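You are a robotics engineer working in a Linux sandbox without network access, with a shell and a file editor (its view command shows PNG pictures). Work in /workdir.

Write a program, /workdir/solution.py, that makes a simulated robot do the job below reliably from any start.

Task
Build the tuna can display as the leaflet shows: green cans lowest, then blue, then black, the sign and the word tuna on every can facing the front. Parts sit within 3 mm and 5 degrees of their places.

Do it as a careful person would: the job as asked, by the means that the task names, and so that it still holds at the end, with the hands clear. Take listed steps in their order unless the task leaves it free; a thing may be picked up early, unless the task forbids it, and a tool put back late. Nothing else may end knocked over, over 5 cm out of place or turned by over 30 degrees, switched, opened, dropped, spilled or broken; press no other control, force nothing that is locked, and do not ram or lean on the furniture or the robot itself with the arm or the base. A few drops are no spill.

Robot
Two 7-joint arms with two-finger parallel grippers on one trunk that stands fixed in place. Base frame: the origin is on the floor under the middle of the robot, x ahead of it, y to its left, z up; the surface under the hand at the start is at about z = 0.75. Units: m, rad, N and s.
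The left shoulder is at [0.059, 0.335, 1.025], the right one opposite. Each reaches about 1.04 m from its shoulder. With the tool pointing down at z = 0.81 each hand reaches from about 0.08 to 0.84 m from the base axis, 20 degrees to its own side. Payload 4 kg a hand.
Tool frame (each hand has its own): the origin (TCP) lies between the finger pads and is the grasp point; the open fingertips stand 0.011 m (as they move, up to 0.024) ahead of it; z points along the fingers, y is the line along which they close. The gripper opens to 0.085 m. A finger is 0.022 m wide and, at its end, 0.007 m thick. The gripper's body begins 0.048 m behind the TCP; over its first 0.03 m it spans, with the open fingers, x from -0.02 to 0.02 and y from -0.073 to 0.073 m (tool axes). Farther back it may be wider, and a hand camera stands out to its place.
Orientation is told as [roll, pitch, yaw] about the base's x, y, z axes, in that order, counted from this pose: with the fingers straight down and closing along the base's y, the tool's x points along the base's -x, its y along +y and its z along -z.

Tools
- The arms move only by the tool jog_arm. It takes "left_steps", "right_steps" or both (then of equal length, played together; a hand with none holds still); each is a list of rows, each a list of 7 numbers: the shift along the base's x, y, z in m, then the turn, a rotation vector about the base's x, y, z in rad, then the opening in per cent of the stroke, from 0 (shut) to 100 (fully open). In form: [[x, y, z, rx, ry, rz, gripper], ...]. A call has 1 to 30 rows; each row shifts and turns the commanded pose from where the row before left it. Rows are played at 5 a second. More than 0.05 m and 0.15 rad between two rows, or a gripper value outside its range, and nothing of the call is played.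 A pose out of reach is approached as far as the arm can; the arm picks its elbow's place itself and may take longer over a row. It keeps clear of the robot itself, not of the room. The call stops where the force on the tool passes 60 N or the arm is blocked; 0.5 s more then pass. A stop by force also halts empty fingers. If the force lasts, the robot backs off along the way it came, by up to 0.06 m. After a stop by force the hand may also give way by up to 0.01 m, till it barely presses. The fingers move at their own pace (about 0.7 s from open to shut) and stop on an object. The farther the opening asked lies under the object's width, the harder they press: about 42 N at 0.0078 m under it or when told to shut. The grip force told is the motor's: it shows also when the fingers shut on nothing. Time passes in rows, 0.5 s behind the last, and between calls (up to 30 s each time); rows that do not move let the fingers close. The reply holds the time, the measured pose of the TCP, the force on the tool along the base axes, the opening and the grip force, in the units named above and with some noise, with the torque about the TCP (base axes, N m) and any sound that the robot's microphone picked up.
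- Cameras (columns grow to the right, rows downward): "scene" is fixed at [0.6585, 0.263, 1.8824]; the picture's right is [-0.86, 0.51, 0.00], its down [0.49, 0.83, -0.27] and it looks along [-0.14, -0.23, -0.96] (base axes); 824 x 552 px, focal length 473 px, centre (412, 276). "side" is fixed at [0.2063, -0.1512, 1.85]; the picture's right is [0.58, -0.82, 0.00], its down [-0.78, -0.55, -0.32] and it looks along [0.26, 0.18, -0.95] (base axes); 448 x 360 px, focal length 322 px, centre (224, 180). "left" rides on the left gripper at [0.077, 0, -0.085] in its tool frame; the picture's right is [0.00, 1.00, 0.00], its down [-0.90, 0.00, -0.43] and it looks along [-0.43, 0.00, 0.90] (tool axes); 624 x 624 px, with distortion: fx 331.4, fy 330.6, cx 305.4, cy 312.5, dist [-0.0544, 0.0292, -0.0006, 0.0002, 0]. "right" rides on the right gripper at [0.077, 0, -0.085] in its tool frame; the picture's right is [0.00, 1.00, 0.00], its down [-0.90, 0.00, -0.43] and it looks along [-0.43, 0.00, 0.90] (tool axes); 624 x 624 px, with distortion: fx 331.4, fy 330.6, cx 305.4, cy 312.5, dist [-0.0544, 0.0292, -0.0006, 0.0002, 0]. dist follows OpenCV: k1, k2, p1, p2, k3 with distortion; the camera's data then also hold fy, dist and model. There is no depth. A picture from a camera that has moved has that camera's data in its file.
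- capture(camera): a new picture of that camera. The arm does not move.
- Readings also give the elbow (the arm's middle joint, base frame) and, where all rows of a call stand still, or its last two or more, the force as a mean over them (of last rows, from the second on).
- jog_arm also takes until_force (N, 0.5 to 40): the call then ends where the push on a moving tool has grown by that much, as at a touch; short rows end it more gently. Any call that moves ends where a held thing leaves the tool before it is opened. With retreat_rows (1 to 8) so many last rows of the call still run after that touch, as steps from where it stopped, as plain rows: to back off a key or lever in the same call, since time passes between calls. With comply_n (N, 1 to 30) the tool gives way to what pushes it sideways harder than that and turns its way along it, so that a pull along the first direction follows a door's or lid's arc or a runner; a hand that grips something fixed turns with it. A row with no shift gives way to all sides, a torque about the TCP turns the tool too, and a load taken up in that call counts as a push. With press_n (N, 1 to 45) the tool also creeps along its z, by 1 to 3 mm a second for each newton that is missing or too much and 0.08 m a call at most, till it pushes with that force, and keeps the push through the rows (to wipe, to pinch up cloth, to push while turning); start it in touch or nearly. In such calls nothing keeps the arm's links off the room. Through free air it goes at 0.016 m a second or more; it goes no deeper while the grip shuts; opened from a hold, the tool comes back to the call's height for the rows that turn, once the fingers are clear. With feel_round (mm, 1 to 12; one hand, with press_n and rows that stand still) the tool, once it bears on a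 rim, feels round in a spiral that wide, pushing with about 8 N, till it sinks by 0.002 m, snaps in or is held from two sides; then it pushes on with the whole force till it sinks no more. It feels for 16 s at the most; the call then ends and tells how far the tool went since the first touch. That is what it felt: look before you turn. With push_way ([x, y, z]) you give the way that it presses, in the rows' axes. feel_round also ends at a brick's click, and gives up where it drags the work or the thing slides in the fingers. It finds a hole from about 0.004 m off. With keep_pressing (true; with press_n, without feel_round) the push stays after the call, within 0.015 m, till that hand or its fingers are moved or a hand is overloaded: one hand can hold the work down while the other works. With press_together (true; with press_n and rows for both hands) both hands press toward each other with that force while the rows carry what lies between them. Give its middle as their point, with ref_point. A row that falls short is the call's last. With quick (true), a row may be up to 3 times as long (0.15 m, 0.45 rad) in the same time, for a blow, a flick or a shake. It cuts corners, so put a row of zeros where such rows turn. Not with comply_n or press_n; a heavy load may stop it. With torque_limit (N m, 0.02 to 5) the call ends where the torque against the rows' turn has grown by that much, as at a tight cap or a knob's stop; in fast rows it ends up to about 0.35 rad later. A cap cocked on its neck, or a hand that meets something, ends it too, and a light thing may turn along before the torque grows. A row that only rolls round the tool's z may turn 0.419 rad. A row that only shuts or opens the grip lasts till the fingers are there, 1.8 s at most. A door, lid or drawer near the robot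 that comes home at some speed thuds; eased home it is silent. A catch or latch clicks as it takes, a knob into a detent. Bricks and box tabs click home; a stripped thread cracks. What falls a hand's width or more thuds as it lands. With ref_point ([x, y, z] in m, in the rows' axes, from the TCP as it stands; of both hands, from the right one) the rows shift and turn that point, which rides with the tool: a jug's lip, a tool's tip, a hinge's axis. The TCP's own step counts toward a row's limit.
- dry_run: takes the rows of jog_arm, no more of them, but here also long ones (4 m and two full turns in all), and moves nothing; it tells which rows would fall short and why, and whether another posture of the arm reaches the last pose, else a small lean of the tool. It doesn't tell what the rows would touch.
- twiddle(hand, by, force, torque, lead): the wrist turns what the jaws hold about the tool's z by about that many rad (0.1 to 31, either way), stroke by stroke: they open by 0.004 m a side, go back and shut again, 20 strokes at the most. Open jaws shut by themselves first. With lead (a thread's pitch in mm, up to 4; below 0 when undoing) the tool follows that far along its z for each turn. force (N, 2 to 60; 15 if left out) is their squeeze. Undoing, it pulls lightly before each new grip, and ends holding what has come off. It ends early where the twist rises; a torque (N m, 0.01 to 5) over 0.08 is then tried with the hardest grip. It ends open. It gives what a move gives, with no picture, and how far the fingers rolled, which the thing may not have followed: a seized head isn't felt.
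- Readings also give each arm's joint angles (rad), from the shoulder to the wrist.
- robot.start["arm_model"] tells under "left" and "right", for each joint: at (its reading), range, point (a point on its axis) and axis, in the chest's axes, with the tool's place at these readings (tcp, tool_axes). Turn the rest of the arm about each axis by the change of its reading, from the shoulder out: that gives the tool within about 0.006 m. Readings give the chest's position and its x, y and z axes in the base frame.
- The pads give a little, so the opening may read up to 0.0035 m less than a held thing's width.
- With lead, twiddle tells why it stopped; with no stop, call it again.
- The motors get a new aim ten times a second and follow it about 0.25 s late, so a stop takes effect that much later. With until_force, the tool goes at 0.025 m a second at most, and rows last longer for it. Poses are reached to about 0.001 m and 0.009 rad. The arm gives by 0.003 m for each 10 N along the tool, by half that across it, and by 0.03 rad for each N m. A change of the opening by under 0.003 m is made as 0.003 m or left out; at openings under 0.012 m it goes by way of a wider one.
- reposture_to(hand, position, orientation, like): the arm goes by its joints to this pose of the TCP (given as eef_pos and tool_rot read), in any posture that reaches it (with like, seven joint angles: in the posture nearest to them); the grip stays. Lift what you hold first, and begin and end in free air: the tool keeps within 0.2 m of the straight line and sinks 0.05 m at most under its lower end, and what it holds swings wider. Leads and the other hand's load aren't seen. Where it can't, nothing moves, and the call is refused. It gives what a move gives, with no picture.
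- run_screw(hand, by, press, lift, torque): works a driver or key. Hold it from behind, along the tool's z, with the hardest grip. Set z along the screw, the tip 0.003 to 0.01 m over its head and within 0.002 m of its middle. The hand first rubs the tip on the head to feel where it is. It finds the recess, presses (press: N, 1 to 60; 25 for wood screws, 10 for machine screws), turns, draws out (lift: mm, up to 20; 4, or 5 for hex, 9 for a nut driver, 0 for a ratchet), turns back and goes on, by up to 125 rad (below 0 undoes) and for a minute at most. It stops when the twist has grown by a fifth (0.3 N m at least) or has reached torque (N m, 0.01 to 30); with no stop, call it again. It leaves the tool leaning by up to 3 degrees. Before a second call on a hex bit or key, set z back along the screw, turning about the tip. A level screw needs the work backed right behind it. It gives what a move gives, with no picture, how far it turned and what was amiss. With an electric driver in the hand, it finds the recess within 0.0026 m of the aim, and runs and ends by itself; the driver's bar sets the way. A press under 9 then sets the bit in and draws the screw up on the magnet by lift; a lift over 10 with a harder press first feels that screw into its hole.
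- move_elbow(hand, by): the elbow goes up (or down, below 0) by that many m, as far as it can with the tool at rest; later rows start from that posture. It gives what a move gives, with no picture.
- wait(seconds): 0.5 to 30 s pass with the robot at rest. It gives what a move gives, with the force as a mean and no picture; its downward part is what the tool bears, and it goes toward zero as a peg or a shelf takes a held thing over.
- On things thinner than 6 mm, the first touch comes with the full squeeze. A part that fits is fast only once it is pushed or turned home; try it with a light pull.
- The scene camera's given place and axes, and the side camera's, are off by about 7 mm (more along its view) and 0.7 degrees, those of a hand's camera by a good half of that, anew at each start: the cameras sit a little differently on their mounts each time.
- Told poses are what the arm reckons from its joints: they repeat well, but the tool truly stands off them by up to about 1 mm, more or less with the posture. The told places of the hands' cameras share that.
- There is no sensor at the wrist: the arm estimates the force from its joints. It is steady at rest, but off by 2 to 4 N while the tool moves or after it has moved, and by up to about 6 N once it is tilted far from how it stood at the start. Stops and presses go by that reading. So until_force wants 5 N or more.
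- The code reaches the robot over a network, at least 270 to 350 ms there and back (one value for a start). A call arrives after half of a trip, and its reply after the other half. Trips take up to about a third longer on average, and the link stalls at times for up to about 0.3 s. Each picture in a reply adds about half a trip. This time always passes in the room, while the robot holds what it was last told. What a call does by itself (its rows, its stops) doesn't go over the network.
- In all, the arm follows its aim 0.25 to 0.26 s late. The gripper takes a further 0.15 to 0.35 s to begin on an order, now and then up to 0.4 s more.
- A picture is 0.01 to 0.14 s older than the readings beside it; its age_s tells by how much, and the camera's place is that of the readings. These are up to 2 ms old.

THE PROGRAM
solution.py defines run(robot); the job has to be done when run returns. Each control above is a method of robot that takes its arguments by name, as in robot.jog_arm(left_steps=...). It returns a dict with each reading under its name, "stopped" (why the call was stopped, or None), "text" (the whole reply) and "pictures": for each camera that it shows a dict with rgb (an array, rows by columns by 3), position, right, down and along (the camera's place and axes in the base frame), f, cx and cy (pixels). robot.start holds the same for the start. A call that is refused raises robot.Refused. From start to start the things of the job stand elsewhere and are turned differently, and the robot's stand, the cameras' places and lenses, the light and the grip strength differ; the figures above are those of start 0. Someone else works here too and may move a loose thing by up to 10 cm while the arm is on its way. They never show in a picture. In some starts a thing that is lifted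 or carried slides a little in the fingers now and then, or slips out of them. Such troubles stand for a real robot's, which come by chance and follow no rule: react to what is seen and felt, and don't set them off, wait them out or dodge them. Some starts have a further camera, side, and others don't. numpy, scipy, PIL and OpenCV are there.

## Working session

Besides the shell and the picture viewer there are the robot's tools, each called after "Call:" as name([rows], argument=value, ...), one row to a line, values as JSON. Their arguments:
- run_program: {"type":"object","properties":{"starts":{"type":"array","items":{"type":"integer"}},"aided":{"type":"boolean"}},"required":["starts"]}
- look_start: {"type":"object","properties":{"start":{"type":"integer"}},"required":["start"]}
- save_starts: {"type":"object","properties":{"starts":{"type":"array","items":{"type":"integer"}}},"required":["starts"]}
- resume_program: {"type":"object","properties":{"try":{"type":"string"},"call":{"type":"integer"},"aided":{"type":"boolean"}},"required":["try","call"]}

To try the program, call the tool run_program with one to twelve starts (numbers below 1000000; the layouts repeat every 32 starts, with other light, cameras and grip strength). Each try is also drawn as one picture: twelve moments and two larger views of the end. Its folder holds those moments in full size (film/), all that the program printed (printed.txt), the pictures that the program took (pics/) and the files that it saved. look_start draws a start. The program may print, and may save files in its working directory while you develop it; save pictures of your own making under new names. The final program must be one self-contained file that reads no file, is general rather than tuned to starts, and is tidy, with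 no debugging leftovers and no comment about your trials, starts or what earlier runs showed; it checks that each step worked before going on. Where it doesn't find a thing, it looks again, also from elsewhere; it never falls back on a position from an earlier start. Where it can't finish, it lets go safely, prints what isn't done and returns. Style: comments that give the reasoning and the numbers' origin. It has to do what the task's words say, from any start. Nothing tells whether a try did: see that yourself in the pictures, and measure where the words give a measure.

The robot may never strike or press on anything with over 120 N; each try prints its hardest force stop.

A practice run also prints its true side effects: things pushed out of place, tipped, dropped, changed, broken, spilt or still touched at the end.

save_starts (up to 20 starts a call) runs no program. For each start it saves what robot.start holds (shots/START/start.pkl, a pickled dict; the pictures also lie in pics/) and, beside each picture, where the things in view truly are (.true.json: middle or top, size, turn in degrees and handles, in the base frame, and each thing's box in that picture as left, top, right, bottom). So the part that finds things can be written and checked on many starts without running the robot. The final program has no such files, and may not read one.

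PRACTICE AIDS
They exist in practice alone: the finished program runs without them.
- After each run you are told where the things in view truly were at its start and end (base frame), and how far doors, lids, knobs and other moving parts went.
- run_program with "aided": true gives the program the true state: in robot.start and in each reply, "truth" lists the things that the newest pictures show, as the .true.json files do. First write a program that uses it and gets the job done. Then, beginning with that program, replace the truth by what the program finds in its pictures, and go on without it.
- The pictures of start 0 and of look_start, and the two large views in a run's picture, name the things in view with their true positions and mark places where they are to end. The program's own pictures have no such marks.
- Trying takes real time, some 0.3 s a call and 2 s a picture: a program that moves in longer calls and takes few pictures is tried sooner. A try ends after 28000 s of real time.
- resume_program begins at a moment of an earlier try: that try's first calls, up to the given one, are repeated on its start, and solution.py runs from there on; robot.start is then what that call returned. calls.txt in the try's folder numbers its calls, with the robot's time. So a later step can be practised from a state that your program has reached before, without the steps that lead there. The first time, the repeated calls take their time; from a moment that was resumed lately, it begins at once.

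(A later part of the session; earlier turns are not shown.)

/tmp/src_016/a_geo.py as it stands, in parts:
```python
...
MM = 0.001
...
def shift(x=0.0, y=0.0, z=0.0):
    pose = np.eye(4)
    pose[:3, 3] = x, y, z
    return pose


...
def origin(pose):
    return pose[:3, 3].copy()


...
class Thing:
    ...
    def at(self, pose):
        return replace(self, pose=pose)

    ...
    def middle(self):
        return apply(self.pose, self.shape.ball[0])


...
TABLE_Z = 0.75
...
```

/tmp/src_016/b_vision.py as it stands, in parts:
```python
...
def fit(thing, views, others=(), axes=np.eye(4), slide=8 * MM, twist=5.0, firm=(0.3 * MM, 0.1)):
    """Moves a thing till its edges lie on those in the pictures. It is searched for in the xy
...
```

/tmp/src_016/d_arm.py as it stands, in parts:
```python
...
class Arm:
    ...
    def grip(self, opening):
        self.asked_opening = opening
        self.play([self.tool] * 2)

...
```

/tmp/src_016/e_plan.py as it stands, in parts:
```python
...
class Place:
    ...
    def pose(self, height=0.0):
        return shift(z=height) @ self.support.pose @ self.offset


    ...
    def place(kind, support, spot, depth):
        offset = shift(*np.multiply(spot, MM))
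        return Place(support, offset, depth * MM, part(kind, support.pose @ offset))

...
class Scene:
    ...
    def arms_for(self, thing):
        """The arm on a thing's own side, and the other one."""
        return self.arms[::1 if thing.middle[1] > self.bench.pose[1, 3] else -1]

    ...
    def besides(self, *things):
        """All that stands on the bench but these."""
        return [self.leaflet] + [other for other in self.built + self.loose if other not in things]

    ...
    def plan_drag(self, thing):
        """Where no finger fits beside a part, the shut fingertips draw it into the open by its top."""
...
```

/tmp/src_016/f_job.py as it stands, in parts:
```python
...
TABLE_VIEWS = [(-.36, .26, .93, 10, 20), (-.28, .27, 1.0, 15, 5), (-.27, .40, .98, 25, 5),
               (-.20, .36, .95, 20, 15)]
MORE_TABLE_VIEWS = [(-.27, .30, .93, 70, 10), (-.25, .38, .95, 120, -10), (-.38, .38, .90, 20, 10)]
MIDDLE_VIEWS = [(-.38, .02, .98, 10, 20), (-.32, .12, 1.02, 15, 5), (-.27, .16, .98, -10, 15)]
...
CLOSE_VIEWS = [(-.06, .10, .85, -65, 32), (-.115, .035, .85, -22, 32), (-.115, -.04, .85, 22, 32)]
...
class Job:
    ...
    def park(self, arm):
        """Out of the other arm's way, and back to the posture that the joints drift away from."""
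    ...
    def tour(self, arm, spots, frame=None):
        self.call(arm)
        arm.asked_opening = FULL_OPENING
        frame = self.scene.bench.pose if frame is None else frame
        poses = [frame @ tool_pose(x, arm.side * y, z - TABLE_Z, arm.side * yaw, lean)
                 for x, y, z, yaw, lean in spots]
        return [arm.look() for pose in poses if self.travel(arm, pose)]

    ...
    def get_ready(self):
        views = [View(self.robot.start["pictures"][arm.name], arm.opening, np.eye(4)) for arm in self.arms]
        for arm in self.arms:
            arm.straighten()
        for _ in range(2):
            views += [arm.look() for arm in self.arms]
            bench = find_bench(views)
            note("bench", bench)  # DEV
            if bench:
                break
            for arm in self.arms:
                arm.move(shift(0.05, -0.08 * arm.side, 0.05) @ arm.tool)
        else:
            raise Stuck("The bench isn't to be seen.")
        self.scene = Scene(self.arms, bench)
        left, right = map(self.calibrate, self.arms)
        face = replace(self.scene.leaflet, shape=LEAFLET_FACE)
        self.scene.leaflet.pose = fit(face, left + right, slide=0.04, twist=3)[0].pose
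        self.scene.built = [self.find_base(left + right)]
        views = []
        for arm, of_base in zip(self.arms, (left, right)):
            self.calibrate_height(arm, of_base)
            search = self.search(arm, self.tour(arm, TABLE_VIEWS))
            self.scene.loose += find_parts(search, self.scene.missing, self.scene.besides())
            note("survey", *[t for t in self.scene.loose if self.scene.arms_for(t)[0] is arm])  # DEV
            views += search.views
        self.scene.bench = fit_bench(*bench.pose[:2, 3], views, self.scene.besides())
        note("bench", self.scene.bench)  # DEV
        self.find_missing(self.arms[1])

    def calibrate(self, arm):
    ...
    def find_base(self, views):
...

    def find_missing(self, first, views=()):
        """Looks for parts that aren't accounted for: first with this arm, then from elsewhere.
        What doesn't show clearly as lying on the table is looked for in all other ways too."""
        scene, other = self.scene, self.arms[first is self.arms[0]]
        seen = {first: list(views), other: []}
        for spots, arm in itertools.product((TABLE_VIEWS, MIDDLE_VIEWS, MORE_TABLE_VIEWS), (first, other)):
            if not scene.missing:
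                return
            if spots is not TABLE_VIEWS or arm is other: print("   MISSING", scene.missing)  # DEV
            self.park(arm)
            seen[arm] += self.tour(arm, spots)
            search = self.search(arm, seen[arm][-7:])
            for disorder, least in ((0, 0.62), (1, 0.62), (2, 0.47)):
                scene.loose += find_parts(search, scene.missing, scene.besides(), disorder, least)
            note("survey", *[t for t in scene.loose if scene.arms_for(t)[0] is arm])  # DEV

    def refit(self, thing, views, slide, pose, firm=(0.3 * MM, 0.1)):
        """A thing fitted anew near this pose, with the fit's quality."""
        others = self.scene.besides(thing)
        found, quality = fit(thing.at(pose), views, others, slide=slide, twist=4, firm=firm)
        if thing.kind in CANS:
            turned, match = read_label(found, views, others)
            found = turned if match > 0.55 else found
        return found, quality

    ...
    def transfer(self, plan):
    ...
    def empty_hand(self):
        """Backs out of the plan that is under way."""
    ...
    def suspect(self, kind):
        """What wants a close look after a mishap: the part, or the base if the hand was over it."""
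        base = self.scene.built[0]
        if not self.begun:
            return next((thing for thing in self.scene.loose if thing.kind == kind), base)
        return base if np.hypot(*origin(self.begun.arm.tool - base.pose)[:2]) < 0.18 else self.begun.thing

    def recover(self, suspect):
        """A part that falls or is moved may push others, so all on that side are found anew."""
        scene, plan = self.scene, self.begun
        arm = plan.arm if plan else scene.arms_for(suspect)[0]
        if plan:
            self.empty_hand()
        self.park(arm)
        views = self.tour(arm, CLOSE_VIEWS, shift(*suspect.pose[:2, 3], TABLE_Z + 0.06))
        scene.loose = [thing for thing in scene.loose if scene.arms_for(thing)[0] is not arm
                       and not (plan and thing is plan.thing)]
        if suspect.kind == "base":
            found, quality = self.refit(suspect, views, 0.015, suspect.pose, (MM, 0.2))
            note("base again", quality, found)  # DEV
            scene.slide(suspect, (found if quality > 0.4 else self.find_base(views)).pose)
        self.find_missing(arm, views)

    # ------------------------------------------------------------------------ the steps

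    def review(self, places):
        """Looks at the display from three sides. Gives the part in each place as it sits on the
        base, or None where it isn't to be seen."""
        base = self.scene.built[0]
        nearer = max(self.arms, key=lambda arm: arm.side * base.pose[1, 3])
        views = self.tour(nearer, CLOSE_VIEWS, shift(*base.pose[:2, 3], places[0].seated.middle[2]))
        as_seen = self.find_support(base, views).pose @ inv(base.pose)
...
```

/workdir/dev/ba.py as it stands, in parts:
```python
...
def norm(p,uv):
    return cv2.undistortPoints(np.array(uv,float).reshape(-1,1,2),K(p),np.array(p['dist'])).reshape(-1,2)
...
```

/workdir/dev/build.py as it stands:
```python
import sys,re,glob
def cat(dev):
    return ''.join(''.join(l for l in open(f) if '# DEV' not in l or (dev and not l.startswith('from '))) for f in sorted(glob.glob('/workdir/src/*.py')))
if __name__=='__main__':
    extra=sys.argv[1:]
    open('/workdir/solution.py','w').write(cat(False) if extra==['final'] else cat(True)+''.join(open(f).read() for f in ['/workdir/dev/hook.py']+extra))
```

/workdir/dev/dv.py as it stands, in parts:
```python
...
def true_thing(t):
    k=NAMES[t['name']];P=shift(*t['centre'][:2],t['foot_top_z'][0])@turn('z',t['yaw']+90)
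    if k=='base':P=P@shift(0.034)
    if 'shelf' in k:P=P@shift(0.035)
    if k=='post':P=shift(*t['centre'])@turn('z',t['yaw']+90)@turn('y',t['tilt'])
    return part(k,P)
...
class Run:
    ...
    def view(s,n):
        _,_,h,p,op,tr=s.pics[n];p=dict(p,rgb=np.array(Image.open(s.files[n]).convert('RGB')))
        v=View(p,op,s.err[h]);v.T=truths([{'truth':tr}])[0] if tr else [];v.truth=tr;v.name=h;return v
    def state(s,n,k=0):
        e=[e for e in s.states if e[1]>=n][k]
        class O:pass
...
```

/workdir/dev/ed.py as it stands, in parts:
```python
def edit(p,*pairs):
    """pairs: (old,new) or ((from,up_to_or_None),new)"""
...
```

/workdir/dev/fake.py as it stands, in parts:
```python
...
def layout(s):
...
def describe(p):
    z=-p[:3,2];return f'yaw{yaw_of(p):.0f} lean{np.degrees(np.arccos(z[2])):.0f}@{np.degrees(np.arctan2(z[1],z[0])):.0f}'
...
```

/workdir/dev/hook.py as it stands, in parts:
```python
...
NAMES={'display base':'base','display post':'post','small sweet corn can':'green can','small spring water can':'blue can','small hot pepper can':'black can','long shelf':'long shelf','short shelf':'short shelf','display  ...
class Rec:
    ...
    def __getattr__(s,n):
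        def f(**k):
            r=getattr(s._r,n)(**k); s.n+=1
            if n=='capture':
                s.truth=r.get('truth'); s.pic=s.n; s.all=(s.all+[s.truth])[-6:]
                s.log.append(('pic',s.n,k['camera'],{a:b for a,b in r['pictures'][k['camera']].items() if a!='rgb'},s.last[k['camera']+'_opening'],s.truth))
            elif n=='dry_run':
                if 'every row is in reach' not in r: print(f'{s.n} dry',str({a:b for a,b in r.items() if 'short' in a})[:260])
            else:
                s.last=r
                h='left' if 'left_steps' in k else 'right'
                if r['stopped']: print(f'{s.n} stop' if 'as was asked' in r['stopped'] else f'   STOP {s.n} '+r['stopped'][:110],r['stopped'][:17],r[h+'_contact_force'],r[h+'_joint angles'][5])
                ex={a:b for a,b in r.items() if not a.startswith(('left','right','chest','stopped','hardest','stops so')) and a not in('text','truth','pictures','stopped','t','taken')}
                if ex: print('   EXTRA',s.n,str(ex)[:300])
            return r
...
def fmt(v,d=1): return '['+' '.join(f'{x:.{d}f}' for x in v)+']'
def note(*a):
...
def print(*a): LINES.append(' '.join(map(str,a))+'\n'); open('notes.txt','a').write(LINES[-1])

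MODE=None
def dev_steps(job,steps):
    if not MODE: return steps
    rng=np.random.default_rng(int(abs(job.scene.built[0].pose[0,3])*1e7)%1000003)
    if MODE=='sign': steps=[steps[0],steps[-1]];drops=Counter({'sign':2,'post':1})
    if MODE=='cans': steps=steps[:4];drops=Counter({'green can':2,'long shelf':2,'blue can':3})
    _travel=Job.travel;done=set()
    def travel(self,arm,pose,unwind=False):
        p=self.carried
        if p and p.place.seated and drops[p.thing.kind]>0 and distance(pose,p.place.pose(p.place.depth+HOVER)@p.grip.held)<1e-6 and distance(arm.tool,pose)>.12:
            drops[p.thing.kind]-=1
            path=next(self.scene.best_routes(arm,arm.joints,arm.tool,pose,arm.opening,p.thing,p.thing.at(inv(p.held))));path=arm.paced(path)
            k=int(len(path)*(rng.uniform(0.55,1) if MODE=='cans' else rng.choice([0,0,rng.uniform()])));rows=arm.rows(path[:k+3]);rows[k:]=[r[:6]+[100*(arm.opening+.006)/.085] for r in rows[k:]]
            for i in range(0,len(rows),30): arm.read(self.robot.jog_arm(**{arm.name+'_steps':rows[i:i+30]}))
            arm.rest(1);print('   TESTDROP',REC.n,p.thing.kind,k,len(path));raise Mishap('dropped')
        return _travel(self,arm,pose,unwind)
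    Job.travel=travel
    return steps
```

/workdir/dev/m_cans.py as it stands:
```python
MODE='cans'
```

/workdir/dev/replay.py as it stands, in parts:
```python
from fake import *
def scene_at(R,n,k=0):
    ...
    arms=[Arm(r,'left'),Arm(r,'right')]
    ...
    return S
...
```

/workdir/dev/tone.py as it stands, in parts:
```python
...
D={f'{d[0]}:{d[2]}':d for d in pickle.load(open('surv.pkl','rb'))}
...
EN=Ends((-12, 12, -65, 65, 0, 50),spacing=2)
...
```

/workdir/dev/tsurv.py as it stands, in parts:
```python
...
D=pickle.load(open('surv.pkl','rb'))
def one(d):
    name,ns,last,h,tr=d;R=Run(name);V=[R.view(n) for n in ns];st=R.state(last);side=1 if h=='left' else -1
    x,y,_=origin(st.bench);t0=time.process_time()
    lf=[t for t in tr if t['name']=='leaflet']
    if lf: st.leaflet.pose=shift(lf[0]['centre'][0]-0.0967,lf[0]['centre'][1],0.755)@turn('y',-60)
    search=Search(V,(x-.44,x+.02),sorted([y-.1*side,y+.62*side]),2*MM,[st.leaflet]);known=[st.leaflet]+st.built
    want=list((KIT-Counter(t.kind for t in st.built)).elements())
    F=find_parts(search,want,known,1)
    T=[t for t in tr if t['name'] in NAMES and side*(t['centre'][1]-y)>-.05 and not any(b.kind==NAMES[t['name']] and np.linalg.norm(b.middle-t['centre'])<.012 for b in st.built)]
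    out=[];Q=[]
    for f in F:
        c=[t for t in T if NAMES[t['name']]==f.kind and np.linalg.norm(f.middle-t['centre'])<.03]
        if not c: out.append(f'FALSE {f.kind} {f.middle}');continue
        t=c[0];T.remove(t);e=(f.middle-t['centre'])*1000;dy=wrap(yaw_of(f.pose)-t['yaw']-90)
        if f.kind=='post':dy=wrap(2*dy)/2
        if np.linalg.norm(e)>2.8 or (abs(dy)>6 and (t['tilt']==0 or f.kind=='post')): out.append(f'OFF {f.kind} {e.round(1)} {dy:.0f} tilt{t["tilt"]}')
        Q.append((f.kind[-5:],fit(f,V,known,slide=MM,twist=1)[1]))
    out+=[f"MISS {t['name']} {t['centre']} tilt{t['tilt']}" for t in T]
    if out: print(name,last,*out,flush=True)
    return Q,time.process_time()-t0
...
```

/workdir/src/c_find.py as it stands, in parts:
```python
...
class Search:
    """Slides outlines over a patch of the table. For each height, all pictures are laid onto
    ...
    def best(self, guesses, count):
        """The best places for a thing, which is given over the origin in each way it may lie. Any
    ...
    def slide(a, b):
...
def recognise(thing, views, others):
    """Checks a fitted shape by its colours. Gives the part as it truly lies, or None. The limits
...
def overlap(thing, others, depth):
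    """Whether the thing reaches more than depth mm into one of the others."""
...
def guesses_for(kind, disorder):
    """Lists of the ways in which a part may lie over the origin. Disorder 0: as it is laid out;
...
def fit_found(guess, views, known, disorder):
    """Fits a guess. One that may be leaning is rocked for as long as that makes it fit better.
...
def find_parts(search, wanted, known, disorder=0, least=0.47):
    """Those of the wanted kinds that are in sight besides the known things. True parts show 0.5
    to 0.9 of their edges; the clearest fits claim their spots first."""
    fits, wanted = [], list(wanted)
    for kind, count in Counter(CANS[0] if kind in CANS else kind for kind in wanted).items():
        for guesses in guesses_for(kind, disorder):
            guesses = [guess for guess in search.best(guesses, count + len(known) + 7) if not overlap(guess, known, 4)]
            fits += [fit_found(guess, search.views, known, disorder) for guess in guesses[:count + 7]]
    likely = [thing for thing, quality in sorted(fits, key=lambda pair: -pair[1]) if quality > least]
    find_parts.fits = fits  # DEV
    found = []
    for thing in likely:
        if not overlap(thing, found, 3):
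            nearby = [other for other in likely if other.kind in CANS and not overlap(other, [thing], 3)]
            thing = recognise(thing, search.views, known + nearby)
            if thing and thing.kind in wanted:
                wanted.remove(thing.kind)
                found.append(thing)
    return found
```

```bash
cat /workdir/dev/tone.out
```

```text
016_start37:273 sign [90] 29s 
016_start37:255 sign [90] 41s TRUE q0.64 e2 tilt89 ends0.79
016_start37:287 sign [90] 32s 
016_start37:347 sign [90] 30s 
016_start37:381 sign [90] 35s TRUE q0.88 e2 tilt90 ends0.85
016_start37:395 sign [90] 33s 
016_start37:499 sign [90] 36s TRUE q0.87 e2 tilt90 ends0.84
016_start37:1088 sign [90] 36s 
014_start37:1241 sign [180] 42s TRUE q0.87 e2 tilt180 ends0.89
016_start37:1199 sign [77] 57s TRUE q0.85 e2 tilt77 ends0.85
014_start9:835 sign [90] 43s TRUE q0.80 e2 tilt90 ends0.81
014_start9:799 sign [90] 51s TRUE q0.88 e1 tilt90 ends0.92
016_start2:401 sign [90] 42s TRUE q0.89 e1 tilt90 ends0.84
016_start2:246 sign [90] 55s TRUE q0.89 e1 tilt90 ends0.85 | false q0.59 [ 0.52 -0.01  0.78] ends0.55 | false q0.50 [ 0.52 -0.03  0.81] ends0.41
016_start9:420 sign [90] 43s TRUE q0.72 e1 tilt90 ends0.79 | false q0.58 [0.59 0.03 0.79] ends0.44
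016_start36:267 sign [90] 74s TRUE q0.86 e1 tilt90 ends0.85 | false q0.62 [ 0.57 -0.13  0.78] ends0.60 | false q0.57 [ 0.84 -0.32  0.76] ends0.24 | false q0.47 [ 0.83 -0.35  0.78] ends0.37
013_start11:74 sign [0] 35s false q0.49 [ 0.58 -0.    0.9 ] ends0.41
014_start37:761 black can [17] 38s TRUE q0.71 e6 tilt14
013_start37:92 sign [0] 79s TRUE q0.72 e5 tilt10 ends0.67
013_start10:853 long shelf [54] 36s 
016_start37:381 black can [] 26s 
016_start37:381 blue can [] 27s 
016_start37:381 short shelf [0] 59s 
016_start37:395 green can [] 29s 
016_start37:395 long shelf [0] 39s 
```

```bash
cd /workdir/dev && cat > t37.py <<'E'
from tone import *
def two(c):
    key,kind,step=c;name,ns,last,h,tr=D[key];R=Run(name);V=[R.view(n) for n in ns];st=R.state(last);side=1 if h=='left' else -1
    x,y,_=origin(st.bench);t0=time.process_time()
    se=Search(V,(x-.44,x+.02),sorted([y-.15*side,y+.62*side]),step*MM,[st.leaflet])
    T=[t for t in tr if NAMES.get(t['name'])==kind];c=np.array(T[-1]['centre'])
    K=[st.leaflet]+st.built+[t for t in st.loose if t.kind!=kind];out=[f'{key} {step} {c}']
    for i,G in enumerate(guesses_for(kind,2 if '016' in key else 0)):
        B=se.best(G,100);sc=se.last;ok=[k for k,b in enumerate(B) if not overlap(b,K,4)]
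        for r,k in enumerate(ok):
            b=B[k]
            if np.linalg.norm(b.middle-c)<.015:
                f,q=fit(b,V,K,slide=7*MM,twist=4);f2,q2=fit(b,V,K,slide=7*MM,twist=4,firm=(3*MM,4));f3,q3=fit_found(b,V,K,2)
                out.append(f'  list{i} rank{r} score{sc[k]:.2f} top{sc[ok[0]]:.2f} {np.round((b.middle-c)*1000)} {b.pose[2,:3]} q{q:.2f} loose{q2:.2f} rocked{q3:.2f} {f3.pose[2,:3]} rec{recognise(f3,V,K) is not None}');break
    print('\n'.join(out),f'{time.process_time()-t0:.0f}s',flush=True)
if __name__=='__main__':
    with Pool(2) as p: p.map(two,[(k,'sign',s) for k in ('016_start37:287','016_start37:395','016_start37:1088','013_start11:74') for s in (2,3.5)],1)
E
OMP_NUM_THREADS=1 python3 t37.py
```

```text
016_start37:287 3.5 [ 0.49 -0.09  0.78]
  list5 rank0 score0.53 top0.53 [-3.  0. -3.] [-0.97 -0.26  0.  ] q0.47 loose0.72 rocked0.75 [-0.95 -0.3   0.01] recTrue 15s
016_start37:287 2 [ 0.49 -0.09  0.78] 29s
016_start37:395 3.5 [ 0.49 -0.09  0.78] 10s
016_start37:395 2 [ 0.49 -0.09  0.78] 29s
016_start37:1088 3.5 [ 0.49 -0.09  0.78]
  list1 rank11 score0.27 top0.35 [-13.   0.   3.] [0. 0. 1.] q0.13 loose0.13 rocked0.13 [0. 0. 1.] recTrue
  list4 rank1 score0.35 top0.44 [-6. -3. -3.] [-1.  0.  0.] q0.16 loose0.23 rocked0.16 [-1.  0.  0.] recTrue 12s
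013_start11:74 2 [ 0.82 -0.3   0.78] 1s
013_start11:74 3.5 [ 0.82 -0.3   0.78] 0s
016_start37:1088 2 [ 0.49 -0.09  0.78]
  list2 rank4 score0.24 top0.26 [-14.  -2.  -5.] [-0.12  0.    0.99] q0.12 loose0.17 rocked0.12 [-0.12  0.    0.99] recTrue
  list4 rank3 score0.31 top0.36 [-4.  4. -3.] [-1.  0.  0.] q0.20 loose0.22 rocked0.20 [-1. -0. -0.] recTrue 32s
```

```bash
cd /workdir/dev && sed -i 's/ok=\[k for k,b in enumerate(B) if not overlap(b,K,4)\]/ok=[k for k,b in enumerate(B) if not overlap(b,K,4) or np.linalg.norm(b.middle-c)<.03]/; s/if np.linalg.norm(b.middle-c)<.015:/if np.linalg.norm(b.middle-c)<.03 and i in (0,5):/; s/rank{r} /rank{r} {[o.kind for o in K if overlap(b,[o],4)]} /' t37.py && OMP_NUM_THREADS=1 python3 t37.py
```

```text
016_start37:287 3.5 [ 0.49 -0.09  0.78]
  list0 rank0 [] score0.38 top0.38 [-17.  -3.  -6.] [0. 0. 1.] q0.21 loose0.20 rocked0.21 [0. 0. 1.] recTrue
  list5 rank0 [] score0.53 top0.53 [-3.  0. -3.] [-0.97 -0.26  0.  ] q0.47 loose0.72 rocked0.75 [-0.95 -0.3   0.01] recTrue 17s
016_start37:287 2 [ 0.49 -0.09  0.78]
  list0 rank0 ['blue can'] score0.33 top0.33 [ -8. -14.  -6.] [0. 0. 1.] q0.28 loose0.29 rocked0.28 [-0. -0.  1.] recTrue
  list5 rank0 ['blue can'] score0.53 top0.53 [-2.  0. -3.] [-0.97 -0.26  0.  ] q0.47 loose0.72 rocked0.75 [-0.95 -0.3   0.01] recTrue 38s
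016_start37:395 2 [ 0.49 -0.09  0.78]
  list0 rank0 ['blue can'] score0.32 top0.32 [ -8. -14.  -6.] [0. 0. 1.] q0.28 loose0.29 rocked0.28 [-0. -0.  1.] recTrue
  list5 rank0 ['blue can'] score0.53 top0.53 [-2.  0. -3.] [-0.97 -0.26  0.  ] q0.50 loose0.78 rocked0.79 [-0.95 -0.3  -0.  ] recTrue 37s
016_start37:395 3.5 [ 0.49 -0.09  0.78]
  list0 rank0 [] score0.37 top0.37 [-17.  -3.  -6.] [0. 0. 1.] q0.26 loose0.22 rocked0.26 [0. 0. 1.] recTrue
  list5 rank0 ['blue can'] score0.53 top0.53 [ 1.  0. -3.] [-0.97 -0.26  0.  ] q0.50 loose0.79 rocked0.79 [-0.95 -0.3  -0.  ] recTrue 18s
016_start37:1088 3.5 [ 0.49 -0.09  0.78]
  list0 rank0 ['base', 'blue can'] score0.25 top0.25 [  4. -21.  -6.] [0. 0. 1.] q0.17 loose0.17 rocked0.17 [ 0. -0.  1.] recTrue
  list5 rank0 ['blue can'] score0.50 top0.50 [ 1.  0. -3.] [-0.97 -0.26  0.  ] q0.44 loose0.63 rocked0.65 [-0.95 -0.31 -0.03] recTrue 18s
013_start11:74 2 [ 0.82 -0.3   0.78] 1s
013_start11:74 3.5 [ 0.82 -0.3   0.78] 0s
016_start37:1088 2 [ 0.49 -0.09  0.78]
  list0 rank0 ['blue can'] score0.26 top0.26 [  2. -22.  -6.] [0. 0. 1.] q0.15 loose0.16 rocked0.15 [-0. -0.  1.] recTrue
  list5 rank0 ['blue can'] score0.49 top0.49 [ 0.  0. -3.] [-0.97 -0.26  0.  ] q0.43 loose0.63 rocked0.65 [-0.95 -0.31 -0.03] recTrue 37s
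```

```bash
cd /workdir/dev && cat > t11.py <<'E'
from tone import *
for key in ('013_start11:74','014_start11:526','014_start11:806','013_start37:92'):
    name,ns,last,h,tr=D[key];R=Run(name);V=[R.view(n) for n in ns];st=R.state(last);side=1 if h=='left' else -1
    x,y,_=origin(st.bench)
    se=Search(V,(x-.44,x+.02),sorted([y-.15*side,y+.62*side]),2*MM,[st.leaflet])
    T=[true_thing(t) for t in tr if NAMES.get(t['name'])=='sign'][-1]
    K=[st.leaflet]+st.built+[t for t in st.loose if t.kind!='sign']
    B=se.best(next(guesses_for('sign',0)),100);ok=[k for k,b in enumerate(B) if not overlap(b,K,4)]
    f,q=fit(T,V,K,slide=2*MM,twist=2)
    print(key,h,ns,round(q,2),round(fit(replace(f,shape=EN),V,K,slide=MM,twist=0)[1],2),[(r,k,round(float(se.last[k]),2),(B[k].middle-T.middle)*1000) for r,k in enumerate(ok) if np.linalg.norm(B[k].middle-T.middle)<.03])
E
OMP_NUM_THREADS=1 python3 t11.py
```

```text
013_start11:74 left [22, 26, 30, 62, 66, 70, 74] 0.0 0.0 []
014_start11:526 left [514, 518, 522, 526] 0.0 0.0 []
014_start11:806 right [794, 798, 802, 806] 0.65 0.86 [(0, 0, 0.45, array([ 2.29, -0.09,  0.  ])), (1, 1, 0.39, array([-23.71,  -2.09,   0.  ])), (30, 91, 0.14, array([-9.71, 25.91,  0.  ]))]
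013_start37:92 right [48, 52, 56, 80, 84, 88, 92] 0.67 0.65 [(0, 0, 0.4, array([-26.81,   0.29,   0.  ])), (1, 1, 0.39, array([ 1.19, -3.71,  0.  ])), (3, 7, 0.26, array([15.19, -3.71,  0.  ]))]
```

```bash
cd /workdir/dev && python3 - <<'E'
from ed import edit
edit('src/c_find.py',
("""            guesses = [guess for guess in search.best(guesses, count + len(known) + 7) if not overlap(guess, known, 4)]
            fits += [fit_found(guess, search.views, known, disorder) for guess in guesses[:count + 7]]
""","""            guesses = [guess for guess in search.best(guesses, count + len(known) + 7)
                       if not overlap(guess, known, 4 + 2 * disorder)]
            fits += [fit_found(guess, search.views, known, disorder) for guess in guesses[:count + 7 - 2 * disorder]]
"""))
edit('src/f_job.py',
(("    def find_missing(self","    def refit("),'''    def find_missing(self, first, views):
        """Looks for parts that aren't accounted for: in these views of the first arm, then from
        elsewhere. The base's edges can mimic 0.6 of a sign's, so poor fits count only late."""
        scene, other = self.scene, self.arms[first is self.arms[0]]
        seen = {first: list(views), other: []}
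        for arm, spots, least in ((first, [], 0.63), (other, TABLE_VIEWS, 0.63),
                                  (first, MIDDLE_VIEWS, 0.6), (other, MIDDLE_VIEWS, 0.6),
                                  (first, MORE_TABLE_VIEWS, 0.47), (other, MORE_TABLE_VIEWS, 0.47)):
            if not scene.missing:
                return
            if spots: print("   MISSING", scene.missing)  # DEV
            self.park(arm)
            seen[arm] += self.tour(arm, spots)
            search = self.search(arm, seen[arm][-7:])
            scene.loose += find_parts(search, scene.missing, scene.besides(), 1, 0.63)
            scene.loose += find_parts(search, scene.missing, scene.besides(), 2, least)
            note("survey", *[t for t in scene.loose if scene.arms_for(t)[0] is arm])  # DEV

'''),
("        self.find_missing(self.arms[1])\n","        self.find_missing(arm, search.views)\n"),
(("    def recover(self","    # ------------------------------------------------------------------------ the steps"),'''    def recover(self, suspect):
        """A part that falls or is moved may push others, so all on that side are looked at again."""
        scene, plan = self.scene, self.begun
        arm, lost = (plan.arm, plan.thing) if plan else (scene.arms_for(suspect)[0], suspect)
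        if plan:
            self.empty_hand()
        self.park(arm)
        views = self.tour(arm, CLOSE_VIEWS, shift(*suspect.pose[:2, 3], TABLE_Z + 0.06))
        scene.loose = [thing for thing in scene.loose if thing is not lost]
        if suspect.kind == "base":
            found, quality = self.refit(suspect, views, 0.015, suspect.pose, (MM, 0.2))
            note("base again", quality, found)  # DEV
            scene.slide(suspect, (found if quality > 0.4 else self.find_base(views)).pose)
        views += self.tour(arm, TABLE_VIEWS)
        for thing in [thing for thing in scene.loose if scene.arms_for(thing)[0] is arm]:
            found, quality = self.refit(thing, views, 7 * MM, thing.pose)
            thing.pose = found.pose
            if quality < 0.5:
                note("gone", quality, found)  # DEV
                scene.loose.remove(thing)
        self.find_missing(arm, views)

'''))
edit('dev/hook.py',
("            r=getattr(s._r,n)(**k); s.n+=1\n","            if s.last['t']>3600 or time.process_time()>1300: raise RuntimeError('dev cap')\n            r=getattr(s._r,n)(**k); s.n+=1\n"),
("    if MODE=='sign':","""    if MODE=='drag':
        for kind in ('long shelf','green can','post','short shelf'):
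            t=max((t for t in job.scene.loose if t.kind==kind),key=lambda t:t.middle[0]);p=job.scene.plan_drag(t);print('   DRAG',kind,p and fmt(t.at(p.place.pose()).middle*1000))
            if p:
                job.transfer(p);[job.park(a) for a in job.arms];job.recover(t)
                job.park(p.arm)
        job.sign_limit=-.1*MM
        return [steps[0],steps[-1]]
    if MODE=='sign':"""))
E
echo "MODE='drag'" > m_drag.py; cd ..; python3 dev/build.py dev/m_drag.py; cd dev; cat > tdrag.py <<'E'
from replay import *
for s in (0,1,2,4):
    S=layout(s);[park(a) for a in S.arms]
    for kind in ('long shelf','green can','post','short shelf'):
        t=max((t for t in S.loose if t.kind==kind),key=lambda t:t.middle[0]);p=S.plan_drag(t);print(s,kind,p and (origin(p.place.pose()-t.pose),describe(t.pose@p.grip.held)))
E
python3 tdrag.py
```

```text
0 long shelf None
0 green can None
0 post (array([-0.03, -0.02,  0.  ]), 'yaw0 lean10@-180')
0 short shelf None
1 long shelf (array([-0.04, -0.01,  0.  ]), 'yaw-0 lean25@-180')
1 green can (array([-0.08,  0.  ,  0.  ]), 'yaw-0 lean10@180')
1 post None
1 short shelf None
2 long shelf None
2 green can (array([-0.01,  0.04,  0.  ]), 'yaw-0 lean10@180')
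2 post (array([-0.02, -0.03,  0.  ]), 'yaw0 lean10@-180')
2 short shelf (array([-0.03, -0.03,  0.  ]), 'yaw-0 lean10@180')
4 long shelf None
4 green can None
4 post (array([-0.03, -0.02,  0.  ]), 'yaw0 lean10@180')
4 short shelf (array([-0.02, -0.03,  0.  ]), 'yaw0 lean10@180')
```

Call:
run_program(starts=[33,2], aided=true)

```text
start 33: the program ran to its end; ended at 920 s after 442 calls; force stops 0; side effects: none; picture: runs/017_start33/film.png
truly, at the start (base frame, m): display base middle [0.602, 0.056, 0.772], turned -90.0 degrees; display post middle [0.746, -0.4, 0.756], turned -86.0 degrees; small sweet corn can middle [0.581, 0.265, 0.769], turned -66.0 degrees; small sweet corn can middle [0.582, 0.399, 0.769], turned -155.0 degrees; small sweet corn can middle [0.666, 0.27, 0.769], turned -128.0 degrees; small sweet corn can middle [0.806, 0.363, 0.769], turned -50.0 degrees; long shelf middle [0.796, 0.515, 0.755], turned 5.0 degrees; small spring water can middle [0.581, -0.143, 0.769], turned 166.0 degrees; small spring water can middle [0.563, -0.246, 0.769], turned -82.0 degrees; small spring water can middle [0.584, -0.362, 0.769], turned 54.0 degrees; short shelf middle [0.776, -0.259, 0.755], turned -90.0 degrees; small hot pepper can middle [0.666, -0.15, 0.769], turned -57.0 degrees; small hot pepper can middle [0.656, -0.258, 0.769], turned 22.0 degrees; display sign middle [0.875, -0.292, 0.775], turned -82.0 degrees
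truly, at the end (base frame, m): display base middle [0.602, 0.056, 0.772], turned -90.0 degrees; display post middle [0.636, 0.056, 0.846], turned 90.0 degrees; small sweet corn can middle [0.581, 0.265, 0.769], turned -66.0 degrees; small sweet corn can middle [0.582, 0.399, 0.769], turned -155.0 degrees; small sweet corn can middle [0.666, 0.27, 0.769], turned -128.0 degrees; small sweet corn can middle [0.73, 0.36, 0.769], turned -50.0 degrees; long shelf middle [0.77, 0.499, 0.755], turned 3.0 degrees; small spring water can middle [0.581, -0.143, 0.769], turned 166.0 degrees; small spring water can middle [0.563, -0.246, 0.769], turned -82.0 degrees; small spring water can middle [0.584, -0.362, 0.769], turned 54.0 degrees; short shelf middle [0.776, -0.259, 0.755], turned -90.0 degrees; small hot pepper can middle [0.666, -0.15, 0.769], turned -57.0 degrees; small hot pepper can middle [0.656, -0.258, 0.769], turned 22.0 degrees; display sign middle [0.636, 0.056, 0.933], turned -91.0 degrees
   DRAG long shelf [761.3 494.5 755.3]
   DRAG green can [725.8 362.5 769.0]
   DRAG post None
   DRAG short shelf None
The post isn't as it was.
   RIGHTING [-0.  -0.1  0. ]
   RIGHTING [-0.  0.  0.]
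   RIGHTING [-0.1 -0.2  0. ]
The display is built.
 calls 442 t 919.6 cpu 150 MB 257

start 2: the program ran to its end; ended at 946 s after 471 calls; force stops 0; side effects: none; picture: runs/017_start2/film.png
truly, at the start (base frame, m): display base middle [0.548, 0.068, 0.772], turned -83.0 degrees; display post middle [0.712, -0.38, 0.756], turned -88.0 degrees; small sweet corn can middle [0.506, 0.266, 0.769], turned -65.0 degrees; small sweet corn can middle [0.51, 0.388, 0.769], turned -115.0 degrees; small sweet corn can middle [0.609, 0.265, 0.769], turned -126.0 degrees; small sweet corn can middle [0.601, 0.413, 0.769], turned -65.0 degrees; long shelf middle [0.729, 0.448, 0.755], turned -98.0 degrees; small spring water can middle [0.526, -0.149, 0.769], turned 135.0 degrees; small spring water can middle [0.504, -0.234, 0.769], turned -82.0 degrees; small spring water can middle [0.538, -0.344, 0.769], turned -23.0 degrees; short shelf middle [0.722, -0.239, 0.755], turned -96.0 degrees; small hot pepper can middle [0.616, -0.154, 0.769], turned -54.0 degrees; small hot pepper can middle [0.596, -0.254, 0.769], turned -99.0 degrees; display sign middle [0.823, -0.266, 0.775], turned -85.0 degrees; leaflet middle [0.766, 0.06, 0.883], turned -90.0 degrees
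truly, at the end (base frame, m): display base middle [0.548, 0.068, 0.772], turned -83.0 degrees; display post middle [0.582, 0.072, 0.846], turned -83.0 degrees; small sweet corn can middle [0.506, 0.266, 0.769], turned -65.0 degrees; small sweet corn can middle [0.51, 0.388, 0.769], turned -115.0 degrees; small sweet corn can middle [0.602, 0.303, 0.769], turned -125.0 degrees; small sweet corn can middle [0.601, 0.413, 0.769], turned -65.0 degrees; long shelf middle [0.729, 0.448, 0.755], turned -98.0 degrees; small spring water can middle [0.526, -0.149, 0.769], turned 135.0 degrees; small spring water can middle [0.504, -0.234, 0.769], turned -82.0 degrees; small spring water can middle [0.538, -0.344, 0.769], turned -23.0 degrees; short shelf middle [0.715, -0.278, 0.755], turned -97.0 degrees; small hot pepper can middle [0.616, -0.154, 0.769], turned -54.0 degrees; small hot pepper can middle [0.596, -0.254, 0.769], turned -99.0 degrees; display sign middle [0.582, 0.072, 0.933], turned -84.0 degrees
   DRAG long shelf None
   DRAG green can [597.3 302.6 769.0]
   DRAG post [690.5 -413.8 755.7]
   DRAG short shelf [711.0 -277.5 754.4]
   RIGHTING [ 0.2 -0.1  0. ]
   RIGHTING [0.3 0.1 0. ]
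   RIGHTING [ 0.2 -0.7  0. ]
The display is built.
 calls 471 t 945.7 cpu 159 MB 264
```

```bash
cd /workdir; for s in 33 2; do echo == $s; sed -n '/DRAG/,$p' runs/017_start$s/notes.txt | cut -c1-170 | grep -v "dry \| stop \|no route\|held\|miss \|support" | head -60; done
```

```text
== 33
   DRAG long shelf [761.3 494.5 755.3]
92/92 t164 PLAN long shelf left bench -94.53 24.96 0
103/103 t202 pick 0.80 long shelf err[0.1 -0.7 0.4] -0.5d
104/103 t205 gripped 0.00 [0.4 -0.6 2.6]
106/106 t206 centred 0.78 long shelf err[0.1 -0.7 0.4] -0.5d [0.4 -0.3 -0.4][-0.0 0.5 -0.1]
107/106 t210 dragged [5.8 -0.3 9.7] None [-34.8 -19.8 0.0][0.0 0.0 0.0]
129/127 t255 joints differ [0.49 0.75 1.02 1.18 -0.64 1.43 -2.98] [0.57 0.87 1.32 1.18 -0.86 1.56 -2.85]
142/139 t279 survey green can err[0.4 -1.0 -0.1] -0.0d green can err[-0.2 -0.8 0.1] -1.0d green can err[-0.2 -0.5 -0.0] 0.0d green can err[0.1 -0.9 0.0] -0.0d long shelf 
   DRAG green can [725.8 362.5 769.0]
142/139 t279 PLAN green can left bench -40.00 10.02 0
153/153 t310 pick 0.73 green can err[-0.8 -0.5 0.3] 1.0d
154/153 t312 gripped 0.00 [-0.2 -2.2 3.5]
155/153 t317 dragged [4.1 -0.6 10.7] None [-79.4 0.0 0.0][0.0 0.0 0.0]
192/189 t385 survey green can err[0.3 -0.9 0.0] 1.0d green can err[0.0 -0.7 0.1] 0.0d green can err[0.1 -0.8 -0.0] 0.0d long shelf err[0.2 -0.7 -0.1] 0.4d green can err[0
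   DRAG post None
   DRAG short shelf None
192/189 t385 PLAN post right base -0.00 56.00 30.00
199/199 t411 pick? 0.00 0.25 post err[-75.8 22.8 0.2] -0.8d
The post isn't as it was.
226/224 t451 survey blue can err[-0.2 -0.2 0.2] -1.0d sign err[-0.2 0.5 0.3] -0.3d black can err[-0.6 -0.3 0.2] -1.0d blue can err[0.4 0.3 -0.0] -0.0d blue can err[-0.3 -
226/224 t451 PLAN post right base -0.00 56.00 30.00
236/236 t482 pick 0.93 post err[0.3 0.0 0.6] -0.4d
237/236 t485 gripped 30.00 [2.0 -0.8 -0.4]
239/239 t486 centred 0.94 post err[0.3 -0.5 1.0] 0.7d [0.4 -0.1 -0.4][0.4 0.0 0.0]
254/251 t516 down False [6.6 1.0 1.5] [0.6 -0.2 2.2]
256/256 t517 seat [-0.4 -0.2 0.2][0.0 0.1 -0.0]
276/276 t573 review 0.95 post err[-0.3 -0.5 0.1] -0.3d [-0.4 -0.2 0.4][-0.0 0.2 0.1] 3
278/276 t580 PLAN sign right post 90.00 15.00 24.00
289/289 t601 pick 0.82 sign err[-0.6 0.3 0.1] -0.2d
290/289 t604 gripped 24.00 [1.8 -0.4 5.9]
292/292 t606 centred 0.81 sign err[-0.4 -0.3 -0.3] 0.0d tilt30 [-0.5 1.7 -6.3][0.5 -0.0 0.1]
307/305 t630 post 0.89 post err[-0.5 -0.1 -0.7] -0.3d [-0.8 0.3 -0.3][0.1 -0.1 -0.0]
316/313 t644 down False [0.3 -0.7 3.1] [0.1 0.1 1.9]
318/318 t646 seat [0.2 0.3 0.9][0.1 -0.1 -0.2]
337/337 t688 review 0.89 sign err[0.2 -0.5 -0.3] 0.7d [0.0 0.1 0.6][0.1 0.3 -0.0] 3
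   RIGHTING [-0.  -0.1  0. ]
348/348 t714 pick 0.80 sign err[-0.2 -0.4 0.4] 0.5d
349/348 t717 gripped 24.00 [2.6 -1.1 3.3]
351/351 t718 centred 0.81 sign err[0.3 -0.4 0.4] 0.3d tilt1 [-0.5 0.3 -0.5][-0.2 0.3 0.1]
371/371 t762 review 0.89 sign err[0.1 -0.5 -0.1] 0.5d [0.0 -0.0 0.6][0.1 0.2 -0.2] 3
   RIGHTING [-0.  0.  0.]
382/382 t787 pick 0.83 sign err[0.0 -0.4 0.3] 0.3d
383/382 t790 gripped 24.00 [1.8 0.2 1.9]
385/385 t791 centred 0.88 sign err[0.1 -0.5 0.2] 0.2d [-0.5 -0.3 0.3][-0.1 0.4 -0.1]
405/405 t835 review 0.89 sign err[0.2 -0.1 -0.3] 0.5d [0.1 0.2 0.7][0.1 0.3 -0.2] 3
   RIGHTING [-0.1 -0.2  0. ]
416/416 t861 pick 0.70 sign err[-0.1 0.1 0.2] 0.1d
417/416 t864 gripped 24.00 [4.5 0.2 3.1]
419/419 t866 centred 0.75 sign err[-0.6 0.0 0.3] 0.0d [-0.6 0.3 -0.4][0.2 0.2 0.0]
440/440 t913 review 0.90 sign err[0.1 -0.2 -0.2] 0.2d [0.1 0.2 0.6][0.1 0.2 -0.4] 3
The display is built.
== 2
   DRAG long shelf None
   DRAG green can [597.3 302.6 769.0]
92/92 t154 PLAN green can left bench 35.00 10.00 0
102/102 t181 pick 0.71 green can err[-2.1 -1.2 0.9] 0.0d
103/102 t183 gripped 0.00 [0.5 0.1 -0.4]
104/102 t186 dragged [1.3 -2.1 9.9] None [-9.7 38.8 0.0][0.0 0.0 0.0]
146/143 t268 survey long shelf err[-1.6 -2.0 -0.0] 0.1d green can err[-1.6 -1.1 -0.1] -0.0d green can err[-1.1 -1.6 0.2] -0.0d green can err[-1.1 -1.9 -0.1] 0.0d green ca
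   DRAG post [690.5 -413.8 755.7]
146/143 t268 PLAN post right bench 0.00 100.01 0
157/157 t297 pick 0.91 post err[-0.5 0.9 -1.0] 0.1d
158/157 t299 gripped 0.00 [0.5 0.6 0.7]
160/160 t300 centred 0.93 post err[-0.6 1.0 -1.0] 0.1d [-0.8 0.6 -0.2][-0.1 0.3 -0.1]
161/160 t304 dragged [1.6 0.4 11.0] None [-20.9 -34.8 0.0][0.0 0.0 0.0]
188/186 t346 survey blue can err[-0.2 0.4 -0.1] 1.0d sign err[-1.6 0.0 -0.5] 0.0d black can err[-0.5 -0.4 -0.5] 0.0d blue can err[-0.6 0.3 -0.2] 0.0d short shelf err[-0.7
   DRAG short shelf [711.0 -277.5 754.4]
188/186 t346 PLAN short shelf right bench 6.41 10.08 0
198/198 t365 pick 0.80 short shelf err[-0.1 0.8 -0.8] -0.4d
199/198 t368 gripped 0.00 [1.0 -0.5 0.5]
201/201 t369 centred 0.82 short shelf err[0.1 1.0 -0.6] -0.4d [0.2 0.1 0.3][-0.2 -0.3 -0.1]
202/201 t373 dragged [1.9 2.7 8.6] None [-10.9 -39.3 0.0][0.0 0.0 0.0]
235/232 t433 survey blue can err[-0.3 0.6 -0.2] 1.0d sign err[-1.3 0.2 -0.7] 0.0d black can err[-0.5 -0.3 -0.4] -1.0d blue can err[-0.6 0.5 -0.1] 0.0d blue can err[-0.7 -
235/232 t433 PLAN post right bench -0.00 80.00 30.00
245/245 t476 pick 0.95 post err[-1.5 -0.2 -0.9] 0.2d
246/245 t478 gripped 30.10 [0.1 -0.8 0.9]
248/248 t480 centred 0.94 post err[-1.4 -0.2 -1.2] 0.2d [0.4 0.4 -0.5][-0.0 0.1 -0.0]
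260/254 t504 PLAN post right base -0.00 56.00 30.00
271/271 t526 pick 0.82 post err[-1.3 -0.1 -0.9] -0.1d
272/271 t529 gripped 30.10 [1.5 -1.7 1.4]
274/274 t530 centred 0.82 post err[-1.3 -0.4 -0.8] -0.1d [0.3 0.8 0.3][-0.0 -0.1 -0.0]
288/285 t557 down False [0.0 -0.2 4.1] [0.1 -0.1 2.3]
290/290 t558 seat [0.0 -0.2 0.5][0.4 0.1 -0.0]
294/290 t572 joints differ [-0.23 0.11 -0.77 1.67 -3.06 -1.40 -0.42] [-0.64 0.29 -1.40 1.66 -2.85 -1.44 -0.67]
309/309 t616 review 0.95 post err[-1.3 -0.7 -0.0] 0.0d [0.1 0.6 0.4][-0.1 -0.1 -0.1] 3
311/309 t622 PLAN sign right post 90.00 15.00 24.00
322/322 t643 pick 0.91 sign err[-1.7 0.7 -1.4] -0.1d
323/322 t646 gripped 24.00 [1.1 0.2 2.9]
325/325 t647 centred 0.87 sign err[-1.3 0.5 -1.7] -0.4d tilt20 [-1.2 1.1 -0.3][0.5 -0.1 0.5]
340/338 t670 post 0.95 post err[-1.2 1.0 -1.8] 0.1d [0.4 2.1 -0.7][0.1 -0.2 -0.0]
346/343 t680 down False [1.6 0.0 3.6] [0.1 -0.6 1.8]
348/348 t681 seat [0.1 -0.2 0.9][0.4 -0.0 -0.4]
367/367 t722 review 0.83 sign err[-1.4 -1.1 0.1] -0.2d [-0.1 0.2 0.5][-0.2 -0.1 -0.3] 3
   RIGHTING [ 0.2 -0.1  0. ]
378/378 t748 pick 0.77 sign err[-1.1 -1.0 0.2] -0.3d
379/378 t751 gripped 24.00 [-0.8 0.2 1.7]
381/381 t752 centred 0.74 sign err[-1.4 -1.0 0.1] -0.5d [-0.6 0.8 1.4][0.5 0.1 0.2]
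401/401 t796 review 0.81 sign err[-1.1 -1.0 -0.1] -0.1d [-0.3 -0.0 0.6][0.3 0.3 -0.1] 3
   RIGHTING [0.3 0.1 0. ]
412/412 t820 pick 0.85 sign err[-1.1 -0.9 -0.1] -0.5d
413/412 t823 gripped 24.00 [0.0 0.2 0.9]
415/415 t824 centred 0.80 sign err[-0.9 -0.2 0.2] -0.4d [-0.6 -0.4 0.1][-0.0 -0.4 0.1]
435/435 t867 review 0.83 sign err[-1.0 -0.4 -0.1] 0.6d [-0.1 0.8 0.5][0.2 0.3 -0.5] 3
   RIGHTING [ 0.2 -0.7  0. ]
446/446 t892 pick 0.64 sign err[-1.2 -0.2 -0.1] -0.0d
447/446 t895 gripped 24.00 [-0.4 0.4 1.9]
449/449 t896 centred 0.66 sign err[-1.6 -0.3 0.1] -0.0d [-0.8 -0.1 0.1][-0.0 0.0 0.0]
469/469 t940 review 0.84 sign err[-1.5 -0.4 0.2] -0.2d [-0.5 0.7 0.6][-0.1 0.2 -1.3] 3
The display is built.
```

```bash
cd /workdir && python3 dev/build.py dev/m_cans.py && cd dev && sed -i "s/^def one(d):/D=[d for d in D if not(d[0]=='013_start10' and d[2]>800) and not (d[0]=='016_start37' and d[2]>300) and not (d[0]=='014_start37' and 770<d[2]<1000)]\ndef one(d):/; s/F=find_parts(search,want,known,1)/F=find_parts(search,want,known,int(last>100))/" tsurv.py && (OMP_NUM_THREADS=1 nohup python3 tsurv.py > tsurv.out 2>&1 &)
```

```text
(no output)
```

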